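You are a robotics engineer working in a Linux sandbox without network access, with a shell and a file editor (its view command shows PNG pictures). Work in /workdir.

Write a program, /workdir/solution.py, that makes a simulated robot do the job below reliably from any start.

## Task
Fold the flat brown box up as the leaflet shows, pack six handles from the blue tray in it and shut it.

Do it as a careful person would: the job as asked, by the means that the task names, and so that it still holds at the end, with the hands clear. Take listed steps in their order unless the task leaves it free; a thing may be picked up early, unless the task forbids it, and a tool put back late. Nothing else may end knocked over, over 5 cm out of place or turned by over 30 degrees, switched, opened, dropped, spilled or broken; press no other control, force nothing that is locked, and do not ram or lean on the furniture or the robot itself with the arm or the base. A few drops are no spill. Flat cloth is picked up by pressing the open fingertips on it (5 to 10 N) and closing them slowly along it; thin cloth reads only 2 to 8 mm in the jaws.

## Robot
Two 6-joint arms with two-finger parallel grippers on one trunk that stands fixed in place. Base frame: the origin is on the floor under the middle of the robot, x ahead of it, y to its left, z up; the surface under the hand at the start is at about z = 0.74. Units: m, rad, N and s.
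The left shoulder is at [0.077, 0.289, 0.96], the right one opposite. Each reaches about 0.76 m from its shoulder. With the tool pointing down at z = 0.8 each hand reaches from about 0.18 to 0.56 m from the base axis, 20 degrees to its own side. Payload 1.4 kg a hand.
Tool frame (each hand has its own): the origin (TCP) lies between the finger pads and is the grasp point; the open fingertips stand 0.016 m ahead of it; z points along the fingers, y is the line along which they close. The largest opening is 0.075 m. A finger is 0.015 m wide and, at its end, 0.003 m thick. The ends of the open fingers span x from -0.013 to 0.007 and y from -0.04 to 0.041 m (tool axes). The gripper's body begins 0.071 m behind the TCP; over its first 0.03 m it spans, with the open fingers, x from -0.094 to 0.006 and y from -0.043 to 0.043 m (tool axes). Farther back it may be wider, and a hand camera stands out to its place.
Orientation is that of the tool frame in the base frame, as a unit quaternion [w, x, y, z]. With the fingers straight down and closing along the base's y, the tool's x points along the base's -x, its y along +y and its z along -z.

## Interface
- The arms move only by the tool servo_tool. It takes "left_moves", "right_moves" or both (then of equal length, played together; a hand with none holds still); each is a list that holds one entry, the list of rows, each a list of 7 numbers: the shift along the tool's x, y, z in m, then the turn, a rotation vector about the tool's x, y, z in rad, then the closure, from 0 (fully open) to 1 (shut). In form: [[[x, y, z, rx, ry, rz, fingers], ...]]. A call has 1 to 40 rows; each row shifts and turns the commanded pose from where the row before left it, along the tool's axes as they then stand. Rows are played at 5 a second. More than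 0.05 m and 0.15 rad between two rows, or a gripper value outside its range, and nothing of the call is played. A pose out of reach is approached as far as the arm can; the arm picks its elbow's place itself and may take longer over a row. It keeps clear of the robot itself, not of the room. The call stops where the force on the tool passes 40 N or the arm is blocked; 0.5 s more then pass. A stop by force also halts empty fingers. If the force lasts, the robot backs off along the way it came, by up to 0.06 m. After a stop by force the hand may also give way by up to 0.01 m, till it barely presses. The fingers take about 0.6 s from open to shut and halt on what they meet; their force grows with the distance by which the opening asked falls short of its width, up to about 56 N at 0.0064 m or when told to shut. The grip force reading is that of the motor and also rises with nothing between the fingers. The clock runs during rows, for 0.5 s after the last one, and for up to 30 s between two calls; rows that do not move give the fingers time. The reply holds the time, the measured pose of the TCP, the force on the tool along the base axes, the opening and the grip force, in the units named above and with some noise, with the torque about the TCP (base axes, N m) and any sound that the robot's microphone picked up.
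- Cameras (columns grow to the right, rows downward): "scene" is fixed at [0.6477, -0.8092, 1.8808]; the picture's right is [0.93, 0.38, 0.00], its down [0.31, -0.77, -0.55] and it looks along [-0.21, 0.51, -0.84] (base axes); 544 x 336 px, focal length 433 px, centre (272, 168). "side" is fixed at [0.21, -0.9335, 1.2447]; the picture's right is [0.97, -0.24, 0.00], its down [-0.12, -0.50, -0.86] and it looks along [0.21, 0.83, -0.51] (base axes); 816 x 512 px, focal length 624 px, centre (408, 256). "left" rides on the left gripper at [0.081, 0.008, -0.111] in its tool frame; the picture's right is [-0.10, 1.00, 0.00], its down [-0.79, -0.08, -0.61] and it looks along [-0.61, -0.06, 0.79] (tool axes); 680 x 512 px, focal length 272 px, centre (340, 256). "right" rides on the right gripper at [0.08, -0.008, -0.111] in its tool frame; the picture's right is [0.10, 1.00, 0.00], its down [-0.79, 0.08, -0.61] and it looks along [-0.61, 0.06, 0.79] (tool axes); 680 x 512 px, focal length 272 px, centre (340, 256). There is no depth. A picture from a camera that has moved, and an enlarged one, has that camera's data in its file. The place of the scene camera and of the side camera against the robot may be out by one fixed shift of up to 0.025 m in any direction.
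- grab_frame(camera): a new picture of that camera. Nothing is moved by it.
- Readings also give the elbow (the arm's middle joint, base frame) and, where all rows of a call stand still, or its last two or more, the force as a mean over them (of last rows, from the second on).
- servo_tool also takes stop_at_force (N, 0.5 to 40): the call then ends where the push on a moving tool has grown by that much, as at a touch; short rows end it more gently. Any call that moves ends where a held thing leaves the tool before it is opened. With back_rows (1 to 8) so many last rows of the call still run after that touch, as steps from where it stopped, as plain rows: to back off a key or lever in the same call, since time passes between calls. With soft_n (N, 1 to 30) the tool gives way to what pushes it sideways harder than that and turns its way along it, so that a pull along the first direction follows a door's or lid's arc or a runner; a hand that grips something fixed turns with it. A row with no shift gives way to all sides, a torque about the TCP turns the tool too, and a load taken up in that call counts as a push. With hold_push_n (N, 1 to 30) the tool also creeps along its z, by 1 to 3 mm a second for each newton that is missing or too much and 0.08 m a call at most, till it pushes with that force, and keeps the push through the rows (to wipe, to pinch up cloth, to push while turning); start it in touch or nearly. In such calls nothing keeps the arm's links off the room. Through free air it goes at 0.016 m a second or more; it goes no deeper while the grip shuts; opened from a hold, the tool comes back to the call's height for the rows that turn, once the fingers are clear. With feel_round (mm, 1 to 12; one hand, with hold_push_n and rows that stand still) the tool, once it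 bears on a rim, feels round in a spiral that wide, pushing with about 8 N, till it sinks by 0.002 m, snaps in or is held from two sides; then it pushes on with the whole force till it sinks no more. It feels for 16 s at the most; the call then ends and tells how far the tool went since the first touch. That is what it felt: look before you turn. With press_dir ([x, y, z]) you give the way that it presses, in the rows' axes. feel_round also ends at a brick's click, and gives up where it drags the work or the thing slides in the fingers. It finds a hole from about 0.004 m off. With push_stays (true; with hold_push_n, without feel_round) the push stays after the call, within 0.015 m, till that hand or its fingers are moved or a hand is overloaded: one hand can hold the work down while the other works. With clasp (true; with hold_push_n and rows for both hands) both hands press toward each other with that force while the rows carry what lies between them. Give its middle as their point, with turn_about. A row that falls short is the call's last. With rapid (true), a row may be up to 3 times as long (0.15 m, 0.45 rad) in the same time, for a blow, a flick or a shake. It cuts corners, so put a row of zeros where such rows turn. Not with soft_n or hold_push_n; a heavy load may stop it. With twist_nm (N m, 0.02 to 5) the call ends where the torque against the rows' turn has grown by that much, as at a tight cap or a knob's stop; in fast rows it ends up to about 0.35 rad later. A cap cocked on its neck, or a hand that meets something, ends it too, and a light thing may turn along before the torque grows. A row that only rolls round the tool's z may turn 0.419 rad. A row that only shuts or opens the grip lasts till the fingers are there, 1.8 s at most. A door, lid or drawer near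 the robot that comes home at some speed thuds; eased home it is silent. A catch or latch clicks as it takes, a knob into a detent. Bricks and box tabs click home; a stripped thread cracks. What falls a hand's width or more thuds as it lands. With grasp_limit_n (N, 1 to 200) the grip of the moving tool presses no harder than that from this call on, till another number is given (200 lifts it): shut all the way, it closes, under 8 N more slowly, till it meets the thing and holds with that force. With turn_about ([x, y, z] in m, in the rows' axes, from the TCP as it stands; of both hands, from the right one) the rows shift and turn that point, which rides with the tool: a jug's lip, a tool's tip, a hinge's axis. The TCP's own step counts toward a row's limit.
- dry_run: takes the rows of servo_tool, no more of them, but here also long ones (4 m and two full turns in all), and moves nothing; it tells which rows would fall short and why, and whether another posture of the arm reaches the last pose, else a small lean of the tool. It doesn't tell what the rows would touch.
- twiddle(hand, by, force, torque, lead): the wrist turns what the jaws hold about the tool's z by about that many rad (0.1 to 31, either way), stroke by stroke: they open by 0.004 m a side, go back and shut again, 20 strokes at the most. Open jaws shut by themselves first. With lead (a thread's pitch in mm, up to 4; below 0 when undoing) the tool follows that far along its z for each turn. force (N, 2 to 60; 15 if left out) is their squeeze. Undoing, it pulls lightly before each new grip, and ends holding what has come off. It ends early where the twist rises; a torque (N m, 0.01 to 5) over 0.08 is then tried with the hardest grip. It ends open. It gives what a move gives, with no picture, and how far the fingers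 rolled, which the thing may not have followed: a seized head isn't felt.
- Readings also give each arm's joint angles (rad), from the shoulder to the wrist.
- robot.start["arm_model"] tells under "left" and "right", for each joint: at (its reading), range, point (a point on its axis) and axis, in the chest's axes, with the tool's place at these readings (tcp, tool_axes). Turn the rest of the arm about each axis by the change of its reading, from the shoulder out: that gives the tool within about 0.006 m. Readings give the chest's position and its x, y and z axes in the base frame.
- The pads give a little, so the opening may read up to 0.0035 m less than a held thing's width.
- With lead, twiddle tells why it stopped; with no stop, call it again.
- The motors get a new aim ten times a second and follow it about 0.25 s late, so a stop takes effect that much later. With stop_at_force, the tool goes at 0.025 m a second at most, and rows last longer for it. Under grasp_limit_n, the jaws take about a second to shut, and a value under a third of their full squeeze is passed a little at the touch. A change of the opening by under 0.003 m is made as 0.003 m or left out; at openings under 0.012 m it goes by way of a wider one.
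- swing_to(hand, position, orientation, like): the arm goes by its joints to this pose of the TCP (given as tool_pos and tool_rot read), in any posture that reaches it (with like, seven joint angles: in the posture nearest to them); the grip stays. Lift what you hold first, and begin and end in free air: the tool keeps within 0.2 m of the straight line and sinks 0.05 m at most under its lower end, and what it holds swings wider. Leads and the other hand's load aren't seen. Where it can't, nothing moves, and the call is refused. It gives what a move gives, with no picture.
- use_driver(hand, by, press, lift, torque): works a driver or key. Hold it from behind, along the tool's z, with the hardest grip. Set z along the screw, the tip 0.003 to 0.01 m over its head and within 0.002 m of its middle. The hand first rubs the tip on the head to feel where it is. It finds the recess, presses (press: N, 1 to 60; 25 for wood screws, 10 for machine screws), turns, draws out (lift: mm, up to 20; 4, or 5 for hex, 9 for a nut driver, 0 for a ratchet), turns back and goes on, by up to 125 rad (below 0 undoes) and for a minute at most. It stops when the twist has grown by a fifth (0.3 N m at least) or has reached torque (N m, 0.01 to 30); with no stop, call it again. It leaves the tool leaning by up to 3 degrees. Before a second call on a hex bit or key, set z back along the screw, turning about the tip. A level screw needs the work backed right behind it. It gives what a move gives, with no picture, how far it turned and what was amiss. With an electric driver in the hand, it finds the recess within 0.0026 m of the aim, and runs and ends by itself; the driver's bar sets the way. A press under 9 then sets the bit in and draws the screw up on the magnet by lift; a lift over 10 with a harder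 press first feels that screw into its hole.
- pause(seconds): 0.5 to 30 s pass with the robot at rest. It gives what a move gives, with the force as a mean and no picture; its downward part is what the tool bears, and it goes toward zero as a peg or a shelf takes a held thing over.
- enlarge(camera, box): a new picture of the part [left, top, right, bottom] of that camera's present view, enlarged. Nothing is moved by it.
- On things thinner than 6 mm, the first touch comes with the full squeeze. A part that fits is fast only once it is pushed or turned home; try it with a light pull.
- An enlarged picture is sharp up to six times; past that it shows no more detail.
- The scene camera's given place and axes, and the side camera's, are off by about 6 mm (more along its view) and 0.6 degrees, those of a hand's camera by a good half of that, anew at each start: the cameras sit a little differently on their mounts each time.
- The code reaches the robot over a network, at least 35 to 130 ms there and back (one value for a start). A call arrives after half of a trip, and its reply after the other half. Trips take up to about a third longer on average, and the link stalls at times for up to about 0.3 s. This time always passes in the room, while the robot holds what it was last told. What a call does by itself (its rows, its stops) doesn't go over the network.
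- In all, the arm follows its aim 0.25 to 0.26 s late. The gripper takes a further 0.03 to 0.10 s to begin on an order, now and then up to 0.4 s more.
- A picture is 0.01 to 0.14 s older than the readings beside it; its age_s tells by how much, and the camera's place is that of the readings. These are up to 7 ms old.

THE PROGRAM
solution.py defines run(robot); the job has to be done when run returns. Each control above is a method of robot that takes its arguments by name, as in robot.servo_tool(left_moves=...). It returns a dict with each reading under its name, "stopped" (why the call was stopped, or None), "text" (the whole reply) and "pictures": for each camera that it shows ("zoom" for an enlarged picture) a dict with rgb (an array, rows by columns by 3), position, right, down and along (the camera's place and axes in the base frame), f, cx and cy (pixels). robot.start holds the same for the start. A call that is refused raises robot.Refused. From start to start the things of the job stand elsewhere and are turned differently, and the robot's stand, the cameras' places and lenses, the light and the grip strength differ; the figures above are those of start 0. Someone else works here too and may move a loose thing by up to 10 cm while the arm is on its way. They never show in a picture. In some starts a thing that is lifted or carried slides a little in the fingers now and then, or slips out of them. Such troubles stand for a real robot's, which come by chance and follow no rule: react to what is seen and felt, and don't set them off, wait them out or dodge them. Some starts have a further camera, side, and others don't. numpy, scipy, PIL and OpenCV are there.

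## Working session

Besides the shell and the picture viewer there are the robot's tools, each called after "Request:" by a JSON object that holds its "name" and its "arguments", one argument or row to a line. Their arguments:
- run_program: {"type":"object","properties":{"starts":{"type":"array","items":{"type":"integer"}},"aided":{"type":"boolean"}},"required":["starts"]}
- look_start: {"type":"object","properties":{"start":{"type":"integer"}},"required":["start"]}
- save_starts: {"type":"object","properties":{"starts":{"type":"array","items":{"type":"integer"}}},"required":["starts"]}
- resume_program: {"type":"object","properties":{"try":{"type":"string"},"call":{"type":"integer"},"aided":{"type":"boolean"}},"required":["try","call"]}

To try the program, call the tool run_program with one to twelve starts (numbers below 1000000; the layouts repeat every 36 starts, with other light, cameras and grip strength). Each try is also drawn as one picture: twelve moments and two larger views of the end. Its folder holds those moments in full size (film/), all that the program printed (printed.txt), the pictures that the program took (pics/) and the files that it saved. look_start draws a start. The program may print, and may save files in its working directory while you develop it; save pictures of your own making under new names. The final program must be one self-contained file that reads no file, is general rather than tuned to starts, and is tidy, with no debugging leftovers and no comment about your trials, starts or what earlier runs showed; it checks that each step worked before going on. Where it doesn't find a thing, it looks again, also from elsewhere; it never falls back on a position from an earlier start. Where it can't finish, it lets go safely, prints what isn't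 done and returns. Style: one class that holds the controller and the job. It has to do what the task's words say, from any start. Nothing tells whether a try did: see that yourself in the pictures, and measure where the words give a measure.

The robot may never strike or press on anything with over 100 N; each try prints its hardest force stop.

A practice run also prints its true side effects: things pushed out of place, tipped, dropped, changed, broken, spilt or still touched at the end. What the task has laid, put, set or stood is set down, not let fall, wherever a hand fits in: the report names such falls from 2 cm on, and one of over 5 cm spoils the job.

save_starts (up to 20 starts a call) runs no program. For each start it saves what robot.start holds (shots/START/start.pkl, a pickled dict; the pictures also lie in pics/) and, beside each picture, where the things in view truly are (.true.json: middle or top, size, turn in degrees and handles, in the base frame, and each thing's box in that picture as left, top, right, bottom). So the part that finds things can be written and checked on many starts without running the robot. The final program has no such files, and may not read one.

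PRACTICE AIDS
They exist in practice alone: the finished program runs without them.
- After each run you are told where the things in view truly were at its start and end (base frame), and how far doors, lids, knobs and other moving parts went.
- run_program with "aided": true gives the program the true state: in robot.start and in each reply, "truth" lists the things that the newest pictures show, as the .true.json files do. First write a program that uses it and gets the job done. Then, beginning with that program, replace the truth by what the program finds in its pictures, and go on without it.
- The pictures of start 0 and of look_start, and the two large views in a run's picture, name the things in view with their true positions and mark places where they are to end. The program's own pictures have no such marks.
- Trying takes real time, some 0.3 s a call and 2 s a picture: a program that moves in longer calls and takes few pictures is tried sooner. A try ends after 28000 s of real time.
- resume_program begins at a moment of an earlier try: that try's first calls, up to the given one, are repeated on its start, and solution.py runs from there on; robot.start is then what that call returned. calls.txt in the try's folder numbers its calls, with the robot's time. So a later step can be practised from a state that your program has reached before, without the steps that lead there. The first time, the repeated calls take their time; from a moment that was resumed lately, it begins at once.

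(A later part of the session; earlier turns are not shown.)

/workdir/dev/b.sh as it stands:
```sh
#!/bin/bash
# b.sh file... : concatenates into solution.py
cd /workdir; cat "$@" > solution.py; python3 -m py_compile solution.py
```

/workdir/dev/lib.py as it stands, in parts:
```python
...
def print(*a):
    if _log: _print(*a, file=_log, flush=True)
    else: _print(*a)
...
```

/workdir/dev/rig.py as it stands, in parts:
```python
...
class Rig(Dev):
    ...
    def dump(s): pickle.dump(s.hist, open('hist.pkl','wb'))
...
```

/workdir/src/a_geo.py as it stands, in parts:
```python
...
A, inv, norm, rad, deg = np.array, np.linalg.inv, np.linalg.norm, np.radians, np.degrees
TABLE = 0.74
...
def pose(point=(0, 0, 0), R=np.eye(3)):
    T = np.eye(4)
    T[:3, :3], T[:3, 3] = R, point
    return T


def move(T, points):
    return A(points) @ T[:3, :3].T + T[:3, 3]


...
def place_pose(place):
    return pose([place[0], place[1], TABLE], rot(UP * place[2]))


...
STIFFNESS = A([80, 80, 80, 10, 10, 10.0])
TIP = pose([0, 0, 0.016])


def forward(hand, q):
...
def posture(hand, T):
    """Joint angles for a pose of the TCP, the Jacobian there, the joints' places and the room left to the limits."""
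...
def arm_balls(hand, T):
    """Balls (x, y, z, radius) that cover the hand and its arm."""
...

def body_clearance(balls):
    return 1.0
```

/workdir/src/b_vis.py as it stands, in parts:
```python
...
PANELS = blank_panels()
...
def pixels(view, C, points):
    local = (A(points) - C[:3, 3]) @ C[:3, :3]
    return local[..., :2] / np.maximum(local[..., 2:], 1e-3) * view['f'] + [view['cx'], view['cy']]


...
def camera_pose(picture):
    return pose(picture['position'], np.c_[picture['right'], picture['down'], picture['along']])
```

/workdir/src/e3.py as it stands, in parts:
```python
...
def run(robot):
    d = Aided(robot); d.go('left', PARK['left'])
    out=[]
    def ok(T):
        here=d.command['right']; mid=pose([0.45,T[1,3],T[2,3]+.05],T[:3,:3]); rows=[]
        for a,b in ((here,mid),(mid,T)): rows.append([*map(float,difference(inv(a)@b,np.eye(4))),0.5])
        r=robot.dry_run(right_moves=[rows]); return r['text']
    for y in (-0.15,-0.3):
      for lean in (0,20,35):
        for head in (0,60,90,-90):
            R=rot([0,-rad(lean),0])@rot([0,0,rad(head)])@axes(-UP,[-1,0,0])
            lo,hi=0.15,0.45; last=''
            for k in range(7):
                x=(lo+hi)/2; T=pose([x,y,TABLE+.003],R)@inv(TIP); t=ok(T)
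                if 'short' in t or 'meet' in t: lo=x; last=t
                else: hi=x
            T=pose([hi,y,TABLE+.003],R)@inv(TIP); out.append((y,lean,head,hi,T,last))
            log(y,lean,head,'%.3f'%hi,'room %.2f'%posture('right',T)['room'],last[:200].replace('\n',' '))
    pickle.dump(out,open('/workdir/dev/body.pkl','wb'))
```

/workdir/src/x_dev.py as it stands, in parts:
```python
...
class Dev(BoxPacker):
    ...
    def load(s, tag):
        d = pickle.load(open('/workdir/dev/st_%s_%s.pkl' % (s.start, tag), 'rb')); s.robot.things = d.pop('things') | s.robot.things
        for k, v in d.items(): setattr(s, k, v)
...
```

```bash
cd /workdir; cat src/d_job.py src/x_dev.py src/e1.py src/e2_front.py src/b.sh
```

```text
    # ------------------------------------------------------------ flaps that lie on the table

    def crease(self, name, along=0.0):
        """A frame on the table under a panel's crease, with x pointing out over the panel."""
        panel = PANELS[name]
        return pose(panel['point'] * [1, 1, 0], rot(UP * panel['way'])) @ pose(mm(0, along, 0))

    @staticmethod
    def jaws(crease, stance, x, z, width, roll):
        """The tip pose with the inner fingertip at (x, z) in a crease's frame and the outer one roll degrees above it."""
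        _, side, lean = stance
        R = rot([0, -rad(roll), 0])
        middle = mm(x, 0, z + 6 * abs(np.sin(rad(lean)))) + R @ mm(width / 2, 0, 0)
        return crease @ pose(middle, R @ rot([rad(lean), 0, 0]) @ axes(-UP, [0, side, 0]))

    def fold_flap(self, hand, name, hinges, length, goal, spots, deepest=55, most=170):
        """Creases a flap until it stays at the goal angle: one finger holds the card down, the other one folds."""
        for _ in range(8):
            angle = sum(self.angles[hinge] for hinge in hinges)
            if angle > goal - 8:
                return
            self.stroke(hand, name, hinges, length, angle, min(goal / 0.6 + 8, most), spots, deepest)
            if most < goal / 0.6 and angle > 30:
                return
        raise Unfinished('the %s would not stay up' % name)

    def stroke(self, hand, name, hinges, length, angle, top, spots, deepest):
        flat = angle < 7
        roll0, roll1 = (-2, 26) if flat else (-2, 35) if angle < 45 else (10, 32)
        inset = min(deepest, (FULL_WIDTH - 6 - length * np.cos(rad(angle - roll0))) / np.cos(rad(roll0)))
        inset = min(inset, 18) if flat else inset
        top = min(top, 120 + max(0, inset - 25) * 2)
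        above = length * np.sin(rad(min(angle, 90))) + 12

        def span(fold, roll):
            """The opening at which the outer finger holds the flap at this angle."""
            fold, roll = rad(fold), rad(roll)
            if fold - roll <= np.pi / 2:
                return inset * np.cos(roll) + length * np.cos(fold - roll) + 1.4 * np.sin(fold - roll)
            return (inset * np.sin(fold) + 2.8) / np.sin(fold - roll)

        def place(stance, width, roll, z=2.8):
            return self.jaws(self.crease(name, stance[0]), stance, -inset, z, width, roll)

        def press(width, roll, force=PRESS, squeeze=0):
            crease = self.crease(name, stance[0])
            return self.aim(hand, place(stance, width, roll), crease[:3, :3] @ [-force / 14, 0, -force],
                            move(crease, mm(-inset, 0, 2.8))), width - squeeze

        opening = min(FULL_WIDTH, span(angle, roll0) + 6)
        stance = self.choose(
            hand, list(itertools.product(spots, (1, -1), (0, -10, 10, -20, 20))),
            lambda option: [place(option, opening, roll0, above), place(option, opening, roll0),
                            place(option, 55, roll1), place(option, 30, roll1)],
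            [other for other in NAMES if hinges[0] in PANELS[other]['chain']],
            lambda option: abs(option[2]) / 150 + abs(option[0]) / 2000)
        self.approach(hand, place(stance, opening, roll0, above + 15), opening, TABLE + 0.08)
        self.look(hand, hinges)
        self.settle(hand, place(stance, opening, roll0, 9))
        self.play(hand, [(self.aim(hand, place(stance, opening, roll0, z)), opening) for z in (6, 3, 0, -3, -5)]
                  + [press(opening, roll0, force) for force in (7, 13, PRESS, PRESS)])
        self.note('planted', hand, name)
        self.play(hand, [press(span(angle, roll0), roll0, squeeze=4)] * 3, grasp_limit_n=12)
        slack = np.clip(self.gap(hand) - span(angle, roll0), -4, 4)
        self.note('shut', hand, name, 'slack %.1f' % slack)
        held = length * np.sin(rad(angle - roll0)) - inset * np.sin(rad(roll0))
        carried = lambda roll: min(top, roll + deg(np.arcsin(min(0.9, (held + inset * np.sin(rad(roll))) / length))))
        lift = lambda a, b, count: [press(span(carried(roll), roll) + slack, roll, squeeze=3)
                                    for roll in np.linspace(a, b, count + 1)[1:]]
        if flat:
            path = lift(roll0, roll1, 9)
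            self.play(hand, path + path[-1:] * 2 + [press(opening, roll, 16) for roll in (20, 14)])
        else:
            self.play(hand, lift(roll0, 18, 6))
            self.note('rolled', hand, name)
            path = lift(18, roll1, 4)
            if carried(roll1) - roll1 > 48:
                path += [press(span(fold, roll1), roll1, squeeze=2.5) for fold in np.linspace(carried(roll1), top, 8)[1:]]
            widths = np.linspace(path[-1][1], opening, 7)[1:]
            self.play(hand, path + path[-1:] * 20 + [press(width, roll) for width, roll in zip(widths, np.linspace(roll1, 14, 6))],
                      grasp_limit_n=30)
        self.note('over', hand, name, 'top %.0f' % top)
        self.lift_off(hand, 58)
        self.doubt(3, 1)
        self.look(hand, hinges)
        self.note('off', hand, name)

    def lift_off(self, hand, height):
        """Takes a pressing hand straight up from where it really is."""
        tip = self.tip(hand)
        self.go(hand, self.aim(hand, raised(tip, 6)), self.aim(hand, raised(tip, height)), rest=1)

    # ------------------------------------------------------------ the ears

    def fold_ear(self, hand, side, end):
        name, wall = '%s %s ear' % (side, end), side + ' side'
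        k, e = (1 if side == 'far' else -1), (1 if end == 'front' else -1)

        def grasp(angle, wall_angle, reach=38, depth=22, lean=0):
            M = panel_poses(np.eye(4), dict(self.angles, **{wall: wall_angle, name: angle}))[name]
            R = M[:3, :3] @ axes([-k, 0, 0], [0, k * e, 0]) @ rot([0, rad(lean), 0])
            return pose(move(M, mm(k * (86.5 + depth), e * (73.1 + reach), 1.4)), R)

        for _ in range(4):
            if self.angles[name] > 82:
                return
            start = lambda lean=0: grasp(self.angles[name], self.angles[wall], lean=lean)
            lean = self.choose(hand, (0, -12, 12, -24, 24),
                               lambda lean: [raised(start(lean), 45)] + [grasp(a, 88, lean=lean) for a in
                                                                         np.linspace(self.angles[name], 155, 5)],
                               NAMES, lambda lean: abs(lean) / 150)
            self.approach(hand, raised(start(lean), 55), 36)
            self.look(hand, [name, wall])
            self.settle(hand, start(lean))
            self.grip(hand, 0, grasp_limit_n=40)
            self.note('pinch', hand, name)
            twist = lambda a, b, n: [self.aim(hand, grasp(angle, 88, lean=lean), [0, 0, -16]) for angle in np.linspace(a, b, n)]
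            if self.gap(hand) > 1:
                self.go(hand, *twist(self.angles[name], 155, 22))
                self.wait(5)
                self.note('over', hand, name)
                self.go(hand, *twist(155, 90, 9), self.aim(hand, grasp(90, 88, lean=lean)), rest=1)
            self.grip(hand, 25)
            self.go(hand, raised(self.command[hand], 60), rest=1)
            self.doubt(4, 2)
            self.look(hand, [name, wall])
            self.note('off', hand, name)
        raise Unfinished('the %s would not stay in' % name)

    # ------------------------------------------------------------ holding the box down

    def pin(self, hand, spots, leans, force, push=(0, 0), avoid=()):
        """Presses the shut fingers on card that lies on the table; leans are the ways (u, v) that the hand may tilt."""
        def tip(option):
            spot, lean, heading = option
            R = axes([-np.tan(rad(lean[0])), -np.tan(rad(lean[1])), -1], [np.cos(rad(heading)), np.sin(rad(heading)), 0])
            return pose(mm(*spot, 2.8 + 6 * abs(R[2, 0]) + 2.6 * abs(R[2, 1])), R)

        option = self.choose(hand, list(itertools.product(spots, leans, range(0, 360, 30))),
                             lambda option: [tip(option), raised(tip(option), 50)], avoid=avoid,
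                             cost=lambda option: norm(option[1]) / 300)
        self.approach(hand, raised(tip(option), 60), 0)
        self.go(hand, *[self.aim(hand, raised(tip(option), z)) for z in (30, 12, 7, 3, -1, -5, -8)],
                *[self.aim(hand, tip(option), A([*push, -force]) * share) for share in (0.6, 0.8, 1, 1)])
        self.note('pinned', hand)

    # ------------------------------------------------------------ the front wall

    def raise_front(self, hand):
        crease = self.crease('front')

        def step(stance, x, z, width, roll, force=(0, 0), squeeze=0):
            crease = self.crease('front', stance[0])
            tip = self.jaws(crease, stance, x, z, width, roll)
            return tip, crease[:3, :3] @ [force[0], 0, force[1]], move(crease, mm(x, 0, z)), width - squeeze

        def lift(stance):
            key = [(112, 14, -42, 0, 0), (110, 5, -42, 0, 0), (99, 5, -42, 0, 0), (96, 12, -42, 0, 0.3), (88, 24, -40, 0, 0.8),
                   (72, 32, -38, -1, 1.2), (52, 38, -35, -2.5, 1.5), (32, 42, -30, -4.5, 1.5), (16, 43, -26, -6.5, 1),
                   (3, 43, -22, -8, 0)]
            return [step(stance, x, z, 0, roll, (fx, fz)) for x, z, roll, fx, fz in key]

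        def over(stance, start, end, count):
            path = []
            for turn in np.linspace(start, end, count):
                way = lambda angle: A([np.cos(rad(angle)), np.sin(rad(angle))])
                reach = np.interp(turn, [0, 60, 180], [2, 34, 36])
                x, z = [0, 49.6] + 6.8 * way(90 + turn / 2) + reach * way(90 + turn) + 1.4 * way(turn)
                x += np.interp(turn, [50, 110], [2.6, 0])
                roll = np.interp(turn, [0, 100, 170], [-22, -20, 0])
                width = max(0, (1.4 - x) / np.cos(rad(roll)) + np.interp(turn, [20, 60, 90, 115], [-10, 10, 5, 0]))
                moment = 0.12 * rad(turn)
                inward = np.interp(turn, [0, 45, 100, 180], [5, 3.5, 3, 1])
                path.append(step(stance, x, z, width, roll, (-inward, -max(0, moment / 0.04 * np.sin(rad(turn)) - 1) - turn / 60)))
            return path

        stance = self.choose(hand, list(itertools.product((0,), (1, -1), (0, -12, 12, -24, 24))),
                             lambda option: [entry[0] for entry in lift(option)[::3] + over(option, 60, 180, 4)],
                             ['front', 'rim', 'inner', 'far front ear', 'near front ear'], lambda option: abs(option[2]) / 150)
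        run = lambda path, **options: self.play(hand, [(self.aim(hand, *entry[:3]), entry[3]) for entry in path], **options)
        self.approach(hand, raised(lift(stance)[0][0], 40), 0)
        self.look(hand, ['inner', 'rim'])
        self.settle(hand, lift(stance)[0][0])
        for entry in lift(stance)[1:]:
            run([entry] * 2)
            self.note('lift', hand)
        self.wait(4)
        for a in range(0, 180, 20):
            run(over(stance, a, a + 20, 4), grasp_limit_n=30)
            self.note('roll', hand, a + 20)
        self.grip(hand, 0, grasp_limit_n=50)
        self.wait(1)
        self.note('clamp', hand)
        self.grip(hand, 30)
        self.note('clamp', hand)
        self.lift_off(hand, 70)


import os, pickle, builtins
np.set_printoptions(precision=4, suppress=True, linewidth=200)
_log = open('log.txt', 'w')
def log(*a): builtins.print(*a, file=_log, flush=True)
TN = {'front wall':'front','wall top':'rim','inner wall':'inner','back wall':'back','lid':'lid','lid flap':'flap','left side':'far side','right side':'near side','left front ear':'far front ear','right front ear':'near front ear','left back ear':'far back ear','right back ear':'near back ear','left lid wing':'far wing','right lid wing':'near wing'}
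short = lambda k: ''.join(w[0] for w in k.split()) if ' ' in k else k
class Spy:
    def __init__(s, robot): s.r = robot; s.start = robot.start; s.Refused = robot.Refused; s.things = {}; s.handles = []; s.n = 0; s.take(robot.start)
    def take(s, r):
        for t in r.get('truth') or []: s.things[t['name'].replace('flat brown box', 'B').strip()] = t
        if r.get('truth'): s.handles = [t for t in r['truth'] if t['name'] == 'handle']
        odd = [l for l in r.get('text','').split('\n') if not l.startswith(('left_','right_','clock','chest')) and 'joints allow' not in l and 'stops so far' not in l and l.strip()]
        if odd and 'left_tool_pos' in r and s.n: log('   NOTE', s.n, ' | '.join(odd)[:260])
        return r
    def __getattr__(s, name):
        def call(**kw):
            r = getattr(s.r, name)(**kw); s.n += 1
            return s.take(r)
        return call
    def angles(s): return {n: s.things.get('B '+k, {}).get('now', 0.) for k, n in TN.items()}
    def place(s): b = s.things['B']; return A([b['centre'][0], b['centre'][1], rad(b['yaw'] % 360 - 180)])
class Dev(BoxPacker):
    shots = ()
    def __init__(s, robot, name='x'):
        spy = Spy(robot)
        if 'left_tool_pos' not in spy.start: spy.start = spy.pause(seconds=0.5)
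        super().__init__(spy); s.start = os.getcwd().split('start')[-1]; s.cams = None; s.t0 = spy.start['clock']
    KEEP = 'command width trim local angles mount state cover'.split()
    def save(s, tag):
        pickle.dump({k: getattr(s, k) for k in s.KEEP} | dict(things=s.robot.things), open('/workdir/dev/st_%s_%s.pkl' % (s.start, tag), 'wb'))
        log('SAVED', tag, 'call', s.robot.n, 't', s.reading['clock'])
    def load(s, tag):
        d = pickle.load(open('/workdir/dev/st_%s_%s.pkl' % (s.start, tag), 'rb')); s.robot.things = d.pop('things') | s.robot.things
        for k, v in d.items(): setattr(s, k, v)
    def see(s, P=(0, 0, 20), size=0.35, cam='side'):
        if s.cams is None: s.cams = {}
        if cam not in s.cams: s.cams[cam] = s.robot.start.get('pictures', {}).get(cam) or s.robot.grab_frame(camera=cam)['pictures'][cam]
        c = s.cams[cam]; P = move(s.B, A(P) / 1000); u, v = pixels(c, camera_pose(c), P); w = size * c['f'] / ((P - c['position']) @ c['along']) / 2
        H, W = c['rgb'].shape[:2]; hh = w * H / W; u = np.clip(u, w, W - w); v = np.clip(v, hh, H - hh)
        s.robot.enlarge(camera=cam, box=[int(b) for b in (u - w, v - hh, u + w, v + hh)])
    def note(s, tag, hand=None, *words):
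        if tag == 'choose' or hand not in HANDS: return log('  ', tag, hand, *words)
        if tag in s.shots: s.see(s.tip(hand)[:3, 3] * 1000)
        T = s.tip(hand); w = s.gap(hand); e = T[:3, 1] * w / 2; p = T[:3, 3] * 1000; r = lambda v: ' '.join('%.0f' % a for a in v)
        F = s.B[:3, :3].T @ A(s.reading[hand + '_wrist_force'])
        log('%-7s' % tag, hand[0], 't%.0f' % s.reading['clock'], *words, '[%s|%s]' % (r(p - e), r(p + e)), 'F', r(F), 'gap %.1f g %.0f' % (w, s.reading[hand + '_grasp_force']),
            s.truth() if tag in s.shots or tag == 'off' else '')
    def truth(s):
        if 'B' not in s.robot.things: return ''
        p = s.robot.place()
        return 'box %.0f %.0f %.0f t%.0f ' % (p[0] * 1000, p[1] * 1000, deg(p[2]), s.robot.things['B']['tilt']) + ' '.join('%s=%.0f' % (short(k), v) for k, v in s.robot.angles().items() if abs(v) > 1.5)
def guard(f):
    def run(robot):
        try: f(robot)
        except Unfinished as e: log('UNFINISHED', e)
    return run
class Aided(Dev):
    def look(s, hand, hinges=(), reaches=(12, 8, 5, 3, 3)):
        view = s.picture(hand); p = s.robot.place()
        if norm(p[:2] - s.state[-3:-1]) > 0.006 or abs(p[2] - s.state[-1]) > 0.03: s.doubt(10, 4); s.state[-3:] = p
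        f = s.fit(hand, view, s.state[-3:], s.robot.angles(), {n: 1.0 for n in HINGES}, reaches)
        if f is None or f['share'] < 0.6: log('   BAD LOOK', f and f['share']); s.angles = s.robot.angles(); return
        s.accept(hand, f)
    def begin(s):
        s.start_estimate(s.robot.place(), [0.002, 0.002, 0.01])
        s.park('left')
        for p, z, x in (((0, 0, 130), -UP, [-1, 0, 0]), ((0, -30, 100), [0.3, 0, -1], [0, -1, 0]), ((0, -30, 100), [0, 0.3, -1], [-0.3, 1, 0])):
            s.approach('right', pose(mm(*p), axes(z, x)), 75); s.look('right', reaches=(30, 20, 12, 8, 5, 3, 3))
        log('cal', np.round(deg(s.state[9:15]), 1), np.round(s.state[15:18] * 1000), np.round(s.local['right'] * 1000, 1))
@guard
def run(robot):
    d = Aided(robot); 
    d.begin()
    for side in ('far', 'near'):
        d.fold_flap('right', side + ' side', [side + ' side'], 48, 87, (0, -40, 40))
    d.save('sides')
    for end in ('front', 'back'):
        for side in ('far', 'near'): d.fold_ear('right', side, end)
    d.save('ears')
def wall_grasp(d, k, v, flip, lean, height=20):
    name = ('far' if k > 0 else 'near') + ' side'
    M = panel_poses(np.eye(4), d.angles)[name]
    R = M[:3,:3] @ rot([0,0,-k*rad(lean)]) @ axes([-k,0,0],[0,flip,0])
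    return pose(move(M, mm(k*(86.5+height), v, 1.4)), R)
def stiffness(d, hand, tip, at):
    T = d.B @ tip @ inv(TIP); J = posture(hand, T)['J']
    J = d.B[:3,:3].T @ (J[:3] + np.cross(J[3:].T, move(d.B, at) - T[:3,3]).T)
    return inv(J / STIFFNESS @ J.T)
def curl_point(front, rim, inner, back=23):
    way = lambda a: A([np.cos(rad(a)), np.sin(rad(a))])
    total = front + rim + inner
    edge = [0, 1.4] + 48.2*way(front) + 6.8*way(front+rim) + 45*way(total)
    return edge - back*way(max(total, 58)) + 1.4*way(total-90)
@guard
def run(robot):
    d = Aided(robot); d.load('leftcal'); d.robot.n=209
    d.shots=('st',)
    opt = (-1,-30,1,8)
    G = wall_grasp(d,*opt); k=opt[0]
    d.approach('right', raised(G,50), 30); d.look('right'); d.settle('right', G); d.grip('right',0,grasp_limit_n=50)
    d.angles['near side']=90; G = wall_grasp(d,*opt)
    hand='left'
    def step(stance, x, z, roll, width=0):
        crease = d.crease('front', stance[0])
        return d.jaws(crease, stance, x, z, width, roll), move(crease, mm(x,0,z)), width
    R=-42
    stance = (10,1,0)
    d.approach(hand, raised(step(stance,115,8,R)[0], 40), 0); d.look(hand)
    d.settle(hand, step(stance,115,8,R)[0])
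    d.go('right', d.aim('right', turn_about(mm(0,-330,0),[rad(4),0,0])@G), rest=1)
    d.go(hand, *[d.aim(hand, step(stance,x,7,R)[0]) for x in (100,87)])
    d.go('right', *[d.aim('right', raised(G,z)) for z in (12,8,4,0,-4)], *[d.aim('right', G, [0,0,-f]) for f in (8,14,19,19)])
    d.note('st',hand)
    extra = np.zeros(3)
    def follow(entry, N, total, more=(0,0,0), limit=4, **o):
        nonlocal extra
        tip, at, width = entry
        F = N*A([0,-np.sin(rad(total)),np.cos(rad(total))]) + more + extra
        ok = d.play(hand, [(d.aim(hand, tip, F, at), width)]*2, **o)
        miss = at - move(d.tip(hand) @ inv(tip), at)
        extra = .8*extra + .6 * stiffness(d, hand, tip, at) @ miss
        extra *= min(1, limit/norm(extra))
        return F, miss
    for f in (18,28,42,58,74,90):
        F, miss = follow(step(stance, *curl_point(f, 9, 7, np.interp(f,[18,60],[15,25])), np.interp(f,[20,90],[R,-36])), 1.5, f+16)
        d.note('x', hand, f, np.round(F,1), np.round(miss*1000))
    for _ in range(2):
        F, miss = follow(step(stance, *curl_point(90, 25, 10), -36), 5.5, 125)
    d.note('x', hand, np.round(F,1), np.round(miss*1000))
    for x, z, roll, outer, fx, fz in ((-15,73,-36,18,-5,-3),(-22,69,-36,18,-4.5,-4),(-26,63,-35,16,-4,-5.5),(-29,56,-33,12,-3.5,-6.5),(-31,48,-29,8,-3,-8),(-31,40,-22,5,-3,-9),(-31,32,-15,4,-3,-9.5),(-30,24,-8,3,-3,-10),(-28,16,-2,2,-3,-9),(-26,15,0,2,-4,-7)):
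        F, miss = follow(step(stance, x, z, roll, (outer-x)/np.cos(rad(roll))), 0,0, [0,fx,fz], 7, grasp_limit_n=50)
        d.note('st' if z<50 else 'x', hand, x, z, np.round(F,1), np.round(miss*1000))
    for w in (20,14,9):
        F, miss = follow(step(stance, 1.4-w, 15, 0, w), 0,0, [0,-5,-3], 3, grasp_limit_n=50)
        d.note('st', hand, w, np.round(F,1), np.round(miss*1000))
    d.grip(hand, 0, grasp_limit_n=50); d.wait(1); d.note('st',hand)
    d.grip(hand, 30); d.lift_off(hand, 70); d.note('st',hand)
    d.save('front')
#!/bin/bash
cd /workdir/src; cat a_geo.py b_vis.py c_ctl.py d_job.py "$@" > ../solution.py; python3 -m py_compile ../solution.py
```

View /workdir/start0/pics/000_scene.png

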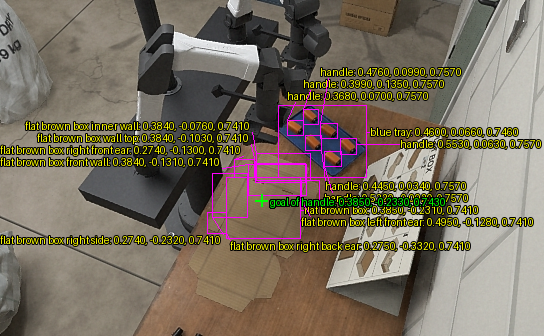

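```bash
cd /workdir; cat dev/layouts.json | head -c 2500; echo; ls dev | tr '\n' ' '; echo; ls shots/5 shots/5/pics; python3 -c "
import json
d=json.load(open('shots/5/pics/000_scene.true.json'))
for t in (d if isinstance(d,list) else d.get('things',d)): print({k:v for k,v in t.items()})
" | cut -c1-330
```

```text
{"0": [0.385, -0.231, 0.0], "1": [0.52, -0.174, -9.0], "2": [0.499, -0.175, -13.0], "3": [0.418, -0.295, 0.0], "4": [0.368, -0.062, -18.0], "5": [0.43, -0.17, 0.0], "6": [0.475, -0.174, 19.0], "7": [0.405, -0.168, 13.0], "8": [0.441, -0.203, -14.0], "9": [0.412, -0.144, -23.0], "10": [0.405, -0.232, -9.0], "11": [0.354, -0.103, 3.0], "12": [0.395, -0.096, 4.0], "13": [0.506, -0.15, -13.0], "14": [0.506, -0.101, -3.0], "15": [0.403, -0.123, 8.0], "16": [0.447, -0.228, -13.0], "17": [0.473, -0.205, 3.0], "18": [0.377, -0.239, 3.0], "19": [0.409, -0.238, 22.0]}
b.sh body.pkl cal.py e1.py e2.py e3.py e4.py e5.py e6.py e7.py e8.py e9.py ex.py f1.py f2.py f3.py f4.py last.sh layouts.json lib.py mont.py off.py prim.py reach.py rig.py st_5_ears.pkl st_5_front.pkl st_5_leftcal.pkl st_5_pinned.pkl st_5_sides.pkl st_5_walled.pkl tru.py trueB.pkl util.py vis.py vis0.py 
shots/5:
pics
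start.pkl

shots/5/pics:
000_left.json
000_left.png
000_left.true.json
000_right.json
000_right.png
000_right.true.json
000_scene.json
000_scene.png
000_scene.true.json
000_side.json
000_side.png
000_side.true.json
{'name': 'flat brown box', 'centre': [0.43, -0.17, 0.741], 'size': [0.173, 0.153, 0.003], 'yaw': 180.0, 'tilt': 0, 'foot_top_z': [0.74, 0.743], 'box': [264, 143, 371, 221]}
{'name': 'handle', 'centre': [0.514, 0.126, 0.757], 'size': [0.028, 0.052, 0.028], 'yaw': -80.0, 'tilt': 2, 'foot_top_z': [0.742, 0.772], 'box': [280, 83, 295, 94]}
{'name': 'flat brown box inside', 'top': [0.43, -0.172, 0.743], 'size': [0.146, 0.116], 'yaw': 180.0}
{'name': 'handle', 'centre': [0.333, 0.162, 0.757], 'size': [0.028, 0.052, 0.028], 'yaw': -74.0, 'tilt': 2, 'foot_top_z': [0.742, 0.772], 'box': [203, 89, 225, 108]}
{'name': 'handle', 'centre': [0.499, 0.197, 0.757], 'size': [0.028, 0.052, 0.028], 'yaw': -70.0, 'tilt': 2, 'foot_top_z': [0.742, 0.772]}
{'name': 'handle', 'centre': [0.416, 0.179, 0.757], 'size': [0.028, 0.052, 0.028], 'yaw': -81.0, 'tilt': 2, 'foot_top_z': [0.742, 0.772], 'box': [231, 79, 252, 94]}
{'name': 'handle', 'centre': [0.431, 0.109, 0.757], 'size': [0.028, 0.052, 0.028], 'yaw': -73.0, 'tilt': 2, 'foot_top_z': [0.742, 0.772], 'box': [248, 94, 255, 108]}
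{'name': 'handle', 'centre': [0.348, 0.091, 0.757], 'size': [0.028, 0.052, 0.028], 'yaw': -84.0, 'tilt': 2, 'foot_top_z': [0.742, 0.772], 'box': [219, 104, 242, 122]}
{'name': 'flat brown box right front ear', 'centre': [0.32, -0.067, 0.741], 'handles': [[0.324, -0.044, 0.741]], 'moves': 'turns', 'axis': [1.0, 0.0, 0.0], 'pivot': [0.319, -0.096, 0.741], 'now': -0.0, 'shut_open': [90.0, 0.0], 'box': [238, 153, 263, 177]}
{'name': 'flat brown box right side', 'centre': [0.319, -0.17, 0.741], 'moves': 'turns', 'axis': [0.0, 1.0, 0.0], 'pivot': [0.344, -0.17, 0.741], 'now': 0.0, 'shut_open': [90.0, 0.0], 'box': [244, 170, 298, 229]}
{'name': 'flat brown box front wall', 'centre': [0.43, -0.069, 0.741], 'moves': 'turns', 'axis': [1.0, 0.0, 0.0], 'pivot': [0.43, -0.093, 0.741], 'now': -0.0, 'shut_open': [90.0, 0.0], 'box': [254, 130, 331, 169]}
{'name': 'flat brown box wall top', 'centre': [0.43, -0.042, 0.741], 'moves': 'turns', 'axis': [1.0, 0.0, 0.0], 'pivot': [0.43, -0.045, 0.741], 'now': -0.0, 'shut_open': [90.0, 0.0], 'box': [254, 130, 319, 154]}
{'name': 'flat brown box inner wall', 'centre': [0.43, -0.015, 0.741], 'handles': [[0.43, 0.001, 0.741]], 'moves': 'turns', 'axis': [1.0, 0.0, 0.0], 'pivot': [0.43, -0.038, 0.741], 'now': 0.0, 'shut_open': [90.0, 0.0], 'box': [247, 118, 318, 152]}
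{'name': 'flat brown box right back ear', 'centre': [0.319, -0.27, 0.741], 'handles': [[0.324, -0.29, 0.741]], 'moves': 'turns', 'axis': [-1.0, 0.0, 0.0], 'pivot': [0.319, -0.243, 0.741], 'now': 0.0, 'shut_open': [90.0, 0.0], 'box': [278, 220, 311, 248]}
{'name': 'flat brown box back wall', 'centre': [0.43, -0.271, 0.741], 'moves': 'turns', 'axis': [-1.0, 0.0, 0.0], 'pivot': [0.43, -0.246, 0.741], 'now': -0.0, 'shut_open': [90.0, 0.0], 'box': [299, 189, 386, 239]}
{'name': 'flat brown box left front ear', 'centre': [0.541, -0.068, 0.741], 'handles': [[0.531, -0.045, 0.741]], 'moves': 'turns', 'axis': [1.0, 0.0, 0.0], 'pivot': [0.541, -0.097, 0.741], 'now': -0.0, 'shut_open': [90.0, 0.0], 'box': [320, 124, 349, 144]}
```

```bash
cd /workdir; cat dev/last.sh; cat dev/mont.py; python3 dev/mont.py 4 2000 $(for i in 0 1 2 3 4 5 6 7 8 9 10 11; do echo shots/$i/pics/000_scene.png; done); ls runs/043_start5 runs/043_start5/pics | head -30
```

```text
#!/bin/bash
# last.sh cols width [pattern] ; montage only of pictures newer than the resume point
cd /workdir; R=$(ls -d runs/* | tail -1); echo $R; tail -1 $R/calls.txt; cat $R/log.txt; python3 dev/mont.py ${1:-4} ${2:-450} $(ls $R/pics/${3:-*zoom}.png | tail -${4:-40})
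import sys,glob
from PIL import Image, ImageDraw
# mont.py cols width files...
cols=int(sys.argv[1]); w=int(sys.argv[2]); fs=sys.argv[3:]
ims=[Image.open(f).convert('RGB') for f in fs]
ims=[im.resize((w,int(im.size[1]*w/im.size[0])),Image.LANCZOS) for im in ims]
H=max(i.size[1] for i in ims); rows=(len(ims)+cols-1)//cols
o=Image.new('RGB',(w*cols,H*rows))
for i,im in enumerate(ims):
    ImageDraw.Draw(im).text((3,3),fs[i].split('/')[-1],fill=(255,255,0)); o.paste(im,((i%cols)*w,(i//cols)*H))
o.save('/tmp/m.png')
runs/043_start5:
calls.txt
film
film.png
log.txt
pics
printed.txt
solution.py

runs/043_start5/pics:
322_zoom.json
322_zoom.png
328_left.json
328_left.png
329_side.json
329_side.png
330_zoom.json
330_zoom.png
336_zoom.json
336_zoom.png
338_zoom.json
338_zoom.png
340_zoom.json
340_zoom.png
342_zoom.json
342_zoom.png
```

View /tmp/m.png

```text
read_image /tmp/m.png failed: ret.returncode=1, ret.stderr=b'convert: the picture is 8000x3705 pixels; each side may be at most 4096\n'
```

```bash
cd /workdir; python3 dev/mont.py 4 480 $(for i in 0 1 2 3 4 5 6 7 8 9 10 11 12 13 14 15; do echo shots/$i/pics/000_scene.png; done)
```

```text
(no output)
```

View /tmp/m.png

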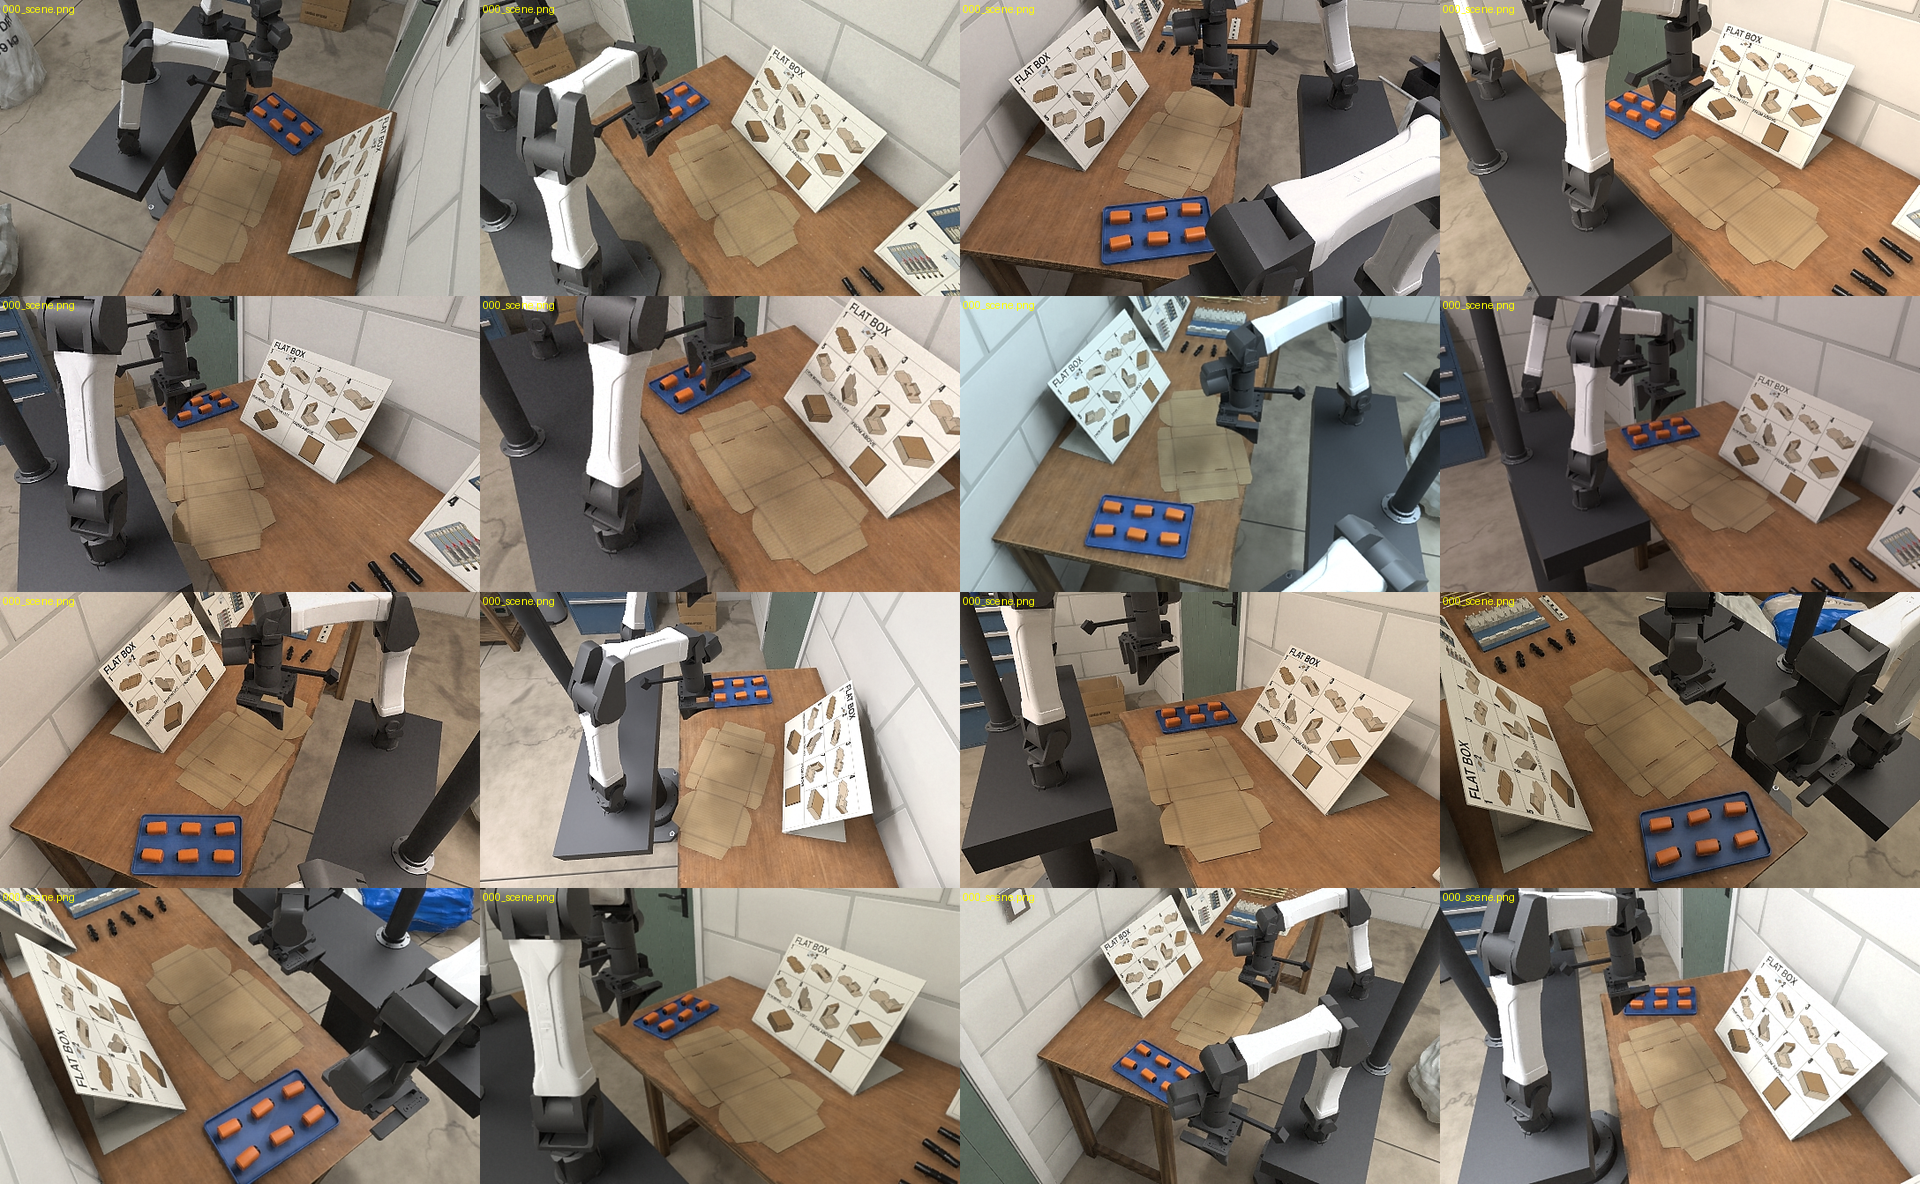

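```bash
cd /workdir; cat > /tmp/f.py <<'E'
import pickle,sys
exec(open('src/a_geo.py').read())
D=pickle.load(open('dev/body.pkl','rb'))
for y,lean,head,x,T,text in D:
    b=arm_balls('right',T); b=b[:-4]
    out=[]
    for top in (0.83,0.86,0.89):
        # front x at which first touch
        dz=np.maximum(b[:,2]-top,0); ok=dz<b[:,3]+0.01
        out.append((b[ok,0]-np.sqrt((b[ok,3]+0.01)**2-dz[ok]**2)).min())
    print(y,lean,head,round(x,3),np.round(out,3),'room %.2f'%posture('right',T)['room'], 'body' if 'body' in text else text[:60].replace('\n',' '))
E
python3 /tmp/f.py
```

```text
-0.15 0 0 0.171 [0.148 0.063 0.061] room 0.46 body
-0.15 0 60 0.22 [0.175 0.152 0.15 ] room 0.66 body
-0.15 0 90 0.227 [0.173 0.172 0.172] room 0.63 body
-0.15 0 -90 0.255 [0.201 0.2   0.2  ] room -0.01 right hand would fall short: row 2 (row 2: joint 6 at its en
-0.15 20 0 0.307 [0.159 0.158 0.158] room 0.60 body
-0.15 20 60 0.258 [0.153 0.147 0.147] room 0.51 body
-0.15 20 90 0.251 [0.165 0.164 0.152] room 0.46 body
-0.15 20 -90 0.307 [0.221 0.22  0.208] room -0.01 right hand would fall short: row 2 (row 2: joint 6 at its en
-0.15 35 0 0.326 [0.157 0.157 0.157] room 0.43 body
-0.15 35 60 0.286 [0.15 0.15 0.15] room 0.40 body
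-0.15 35 90 0.277 [0.163 0.143 0.123] room 0.38 body
-0.15 35 -90 0.326 [0.213 0.192 0.172] room -0.01 right hand would fall short: row 2 (row 2: joint 6 at its en
-0.3 0 0 0.204 [0.181 0.096 0.094] room 0.35 body
-0.3 0 60 0.22 [0.175 0.152 0.15 ] room 0.34 body
-0.3 0 90 0.227 [0.173 0.172 0.172] room 0.29 body
-0.3 0 -90 0.227 [0.173 0.172 0.172] room 0.29 body
-0.3 20 0 0.307 [0.159 0.158 0.158] room 0.40 body
-0.3 20 60 0.258 [0.153 0.147 0.147] room 0.14 body
-0.3 20 90 0.253 [0.167 0.166 0.154] room 0.04 body
-0.3 20 -90 0.253 [0.167 0.166 0.154] room 0.04 body
-0.3 35 0 0.328 [0.16 0.16 0.16] room 0.21 body
-0.3 35 60 0.286 [0.15 0.15 0.15] room -0.01 body
-0.3 35 90 0.3 [0.187 0.166 0.146] room -0.02 right hand would fall short: row 2 (row 2: joint 3 at its en
-0.3 35 -90 0.3 [0.187 0.166 0.146] room -0.02 right hand would fall short: row 2 (row 2: joint 3 at its en
```

```bash
cd /workdir; python3 - <<'E'
import re
s=open('src/a_geo.py').read()
s=s.replace('''def body_clearance(balls):
    return 1.0
''','''def body_clearance(balls):
    """How far the balls stay from the plate that the arms stand on."""
    return float((norm(np.maximum(balls[:, [0, 2]] - PLATE_CORNER, 0), axis=1) - balls[:, 3]).min())
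''').replace("TIP = pose([0, 0, 0.016])\n","TIP = pose([0, 0, 0.016])\nPLATE_CORNER = A([0.18, 0.845])\n")
open('src/a_geo.py','w').write(s)
E
cat > dev/lay.py <<'E'
import json,glob,pickle
exec(open('/workdir/src/a_geo.py').read()); exec(open('/workdir/src/b_vis.py').read())
L={}
for i in range(20):
    th={}; H=[]
    for f in glob.glob('/workdir/shots/%d/pics/*.true.json'%i):
        d=json.load(open(f)); d=d if isinstance(d,list) else d.get('things',d)
        for t in d:
            th[t['name']]=t
            if t['name']=='handle' and not any(norm(A(t['centre'])-h[:3])<0.01 for h in map(A,H)): H.append(t['centre']+[t['yaw']])
    b=th['flat brown box']; t=th['blue tray']
    place=A([b['centre'][0],b['centre'][1],rad(b['yaw']%360-180)])
    P=move(place_pose(place),np.vstack([p['corners'] for p in PANELS.values()]))
    tray=move(place_pose([*t['centre'][:2],rad(t['yaw'])]),A([[a*t['size'][0]/2,c*t['size'][1]/2,0] for a,c in((1,1),(-1,1),(-1,-1),(1,-1))]))
    L[i]=dict(place=place,tray=tray,H=A(H),xmin=P[:,0].min(),xmax=P[:,0].max(),trayc=t['centre'][:2]+[t['yaw']])
    if __name__=='__main__': print(i,np.round(place[:2],3),round(deg(place[2])),'x %.3f..%.3f'%(P[:,0].min(),P[:,0].max()),'tray',t['centre'][:2],t['yaw'],'xmin %.3f'%tray[:,0].min(),'gap v %.0f'%(1000*move(inv(place_pose(place)),tray)[:,1].min()),len(H),'hx %.2f..%.2f hy %.2f..%.2f'%(A(H)[:,0].min(),A(H)[:,0].max(),A(H)[:,1].min(),A(H)[:,1].max()), sorted(set(th)-{k for k in th if 'box' in k or k in('handle','blue tray')}))
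pickle.dump(L,open('/workdir/dev/lay.pkl','wb'))
E
python3 dev/lay.py
```

```text
0 [ 0.385 -0.231] 0 x 0.251..0.519 tray [0.46, 0.066] 65.0 xmin 0.308 gap v 170 6 hx 0.37..0.55 hy -0.00..0.14 []Traceback (most recent call last):
  File "/workdir/dev/lay.py", line 11, in <module>
    b=th['flat brown box']; t=th['blue tray']
                              ~~^^^^^^^^^^^^^
KeyError: 'blue tray'
```

```bash
cd /workdir; python3 - <<'E'
s=open('dev/lay.py').read()
s=s.replace("t=th['blue tray']","t=th.get('blue tray') or dict(centre=list(np.round(A(H)[:,:2].mean(0),3)),yaw=round(np.median(A(H)[:,3])),size=[.16,.26])")
open('dev/lay.py','w').write(s)
E
python3 dev/lay.py | sed 's/np.float64//g'
```

```text
0 [ 0.385 -0.231] 0 x 0.251..0.519 tray [0.46, 0.066] 65.0 xmin 0.308 gap v 170 6 hx 0.37..0.55 hy -0.00..0.14 []
1 [ 0.52  -0.174] -9 x 0.362..0.668 tray [(0.533), (0.149)] 96 xmin 0.395 gap v 210 6 hx 0.45..0.62 hy 0.10..0.19 []
2 [ 0.499 -0.175] -13 x 0.326..0.653 tray [(0.494), (0.112)] -73 xmin 0.346 gap v 144 6 hx 0.40..0.59 hy 0.05..0.17 []
3 [ 0.418 -0.295] 0 x 0.284..0.552 tray [(0.436), (0.078)] -167 xmin 0.329 gap v 228 6 hx 0.38..0.49 hy -0.01..0.17 []
4 [ 0.368 -0.062] -18 x 0.178..0.528 tray [0.473, 0.252] -86.0 xmin 0.338 gap v 208 6 hx 0.39..0.56 hy 0.21..0.29 []
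5 [ 0.43 -0.17] 0 x 0.296..0.564 tray [(0.424), (0.144)] -77 xmin 0.279 gap v 207 6 hx 0.33..0.51 hy 0.09..0.20 []
6 [ 0.475 -0.174] 19 x 0.313..0.669 tray [(0.576), (0.113)] -85 xmin 0.440 gap v 129 6 hx 0.49..0.66 hy 0.07..0.15 []
7 [ 0.405 -0.168] 13 x 0.251..0.578 tray [0.463, 0.102] 84.0 xmin 0.325 gap v 132 6 hx 0.38..0.55 hy 0.06..0.15 []
8 [ 0.441 -0.203] -14 x 0.265..0.596 tray [(0.441), (0.108)] 112 xmin 0.290 gap v 161 6 hx 0.35..0.53 hy 0.04..0.17 []
9 [ 0.412 -0.144] -23 x 0.205..0.578 tray [(0.475), (0.202)] -87 xmin 0.341 gap v 214 6 hx 0.39..0.56 hy 0.16..0.24 []
10 [ 0.405 -0.232] -9 x 0.247..0.553 tray [0.517, 0.026] 83.0 xmin 0.378 gap v 188 6 hx 0.43..0.61 hy -0.02..0.07 []
11 [ 0.354 -0.103] 3 x 0.216..0.492 tray [(0.415), (0.195)] -113 xmin 0.264 gap v 166 6 hx 0.32..0.51 hy 0.13..0.26 []
12 [ 0.395 -0.096] 4 x 0.255..0.534 tray [0.492, 0.187] -93.0 xmin 0.358 gap v 180 6 hx 0.41..0.58 hy 0.15..0.23 []
13 [ 0.506 -0.15 ] -13 x 0.333..0.660 tray [0.565, 0.143] -82.0 xmin 0.425 gap v 177 6 hx 0.48..0.66 hy 0.10..0.19 []
14 [ 0.506 -0.101] -3 x 0.368..0.644 tray [(0.585), (0.224)] -100 xmin 0.443 gap v 233 6 hx 0.49..0.68 hy 0.17..0.28 []
15 [ 0.403 -0.123] 8 x 0.257..0.557 tray [0.442, 0.165] -106.0 xmin 0.295 gap v 154 6 hx 0.35..0.53 hy 0.11..0.22 []
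16 [ 0.447 -0.228] -13 x 0.274..0.601 tray [0.461, 0.097] -94.0 xmin 0.326 gap v 220 6 hx 0.37..0.55 hy 0.06..0.14 []
17 [ 0.473 -0.205] 3 x 0.335..0.611 tray [(0.581), (0.114)] -82 xmin 0.441 gap v 222 6 hx 0.49..0.67 hy 0.07..0.16 []
18 [ 0.377 -0.239] 3 x 0.239..0.515 tray [0.396, 0.103] -85.0 xmin 0.260 gap v 256 6 hx 0.31..0.48 hy 0.06..0.15 []
19 [ 0.409 -0.238] 22 x 0.244..0.612 tray [0.484, 0.107] 77.0 xmin 0.339 gap v 152 6 hx 0.39..0.57 hy 0.05..0.16 []
```

```bash
cd /workdir; cat > dev/top.py <<'E'
import pickle,sys
exec(open('/workdir/src/a_geo.py').read()); exec(open('/workdir/src/b_vis.py').read())
L=pickle.load(open('/workdir/dev/lay.pkl','rb'))
ims=[]
for i in range(20):
    s=pickle.load(open('/workdir/shots/%d/start.pkl'%i,'rb')); c=s['pictures']['scene']
    xs=np.arange(0.85,0.15,-0.002); ys=np.arange(0.45,-0.7,-0.002)
    X,Y=np.meshgrid(xs,ys,indexing='ij'); uv=pixels(c,camera_pose(c),np.stack([X,Y,0*X+TABLE],-1)).astype(np.float32)
    im=cv2.remap(c['rgb'],uv[...,0]-.5,uv[...,1]-.5,cv2.INTER_LINEAR).copy()
    for x,col in ((L[i]['place'][0]-0.13,(0,255,0)),(L[i]['place'][0]+0.2,(255,0,0))):
        r=int((0.85-x)/0.002); im[r,::3]=col
    cv2.putText(im,str(i),(5,25),0,0.9,(255,255,0),2); ims.append(cv2.resize(im,None,fx=.8,fy=.8,interpolation=cv2.INTER_AREA))
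cv2.imwrite('/tmp/m.png',np.vstack([np.hstack(ims[k:k+4]) for k in range(0,20,4)])[...,::-1])
E
python3 dev/top.py
```

```text
(no output)
```

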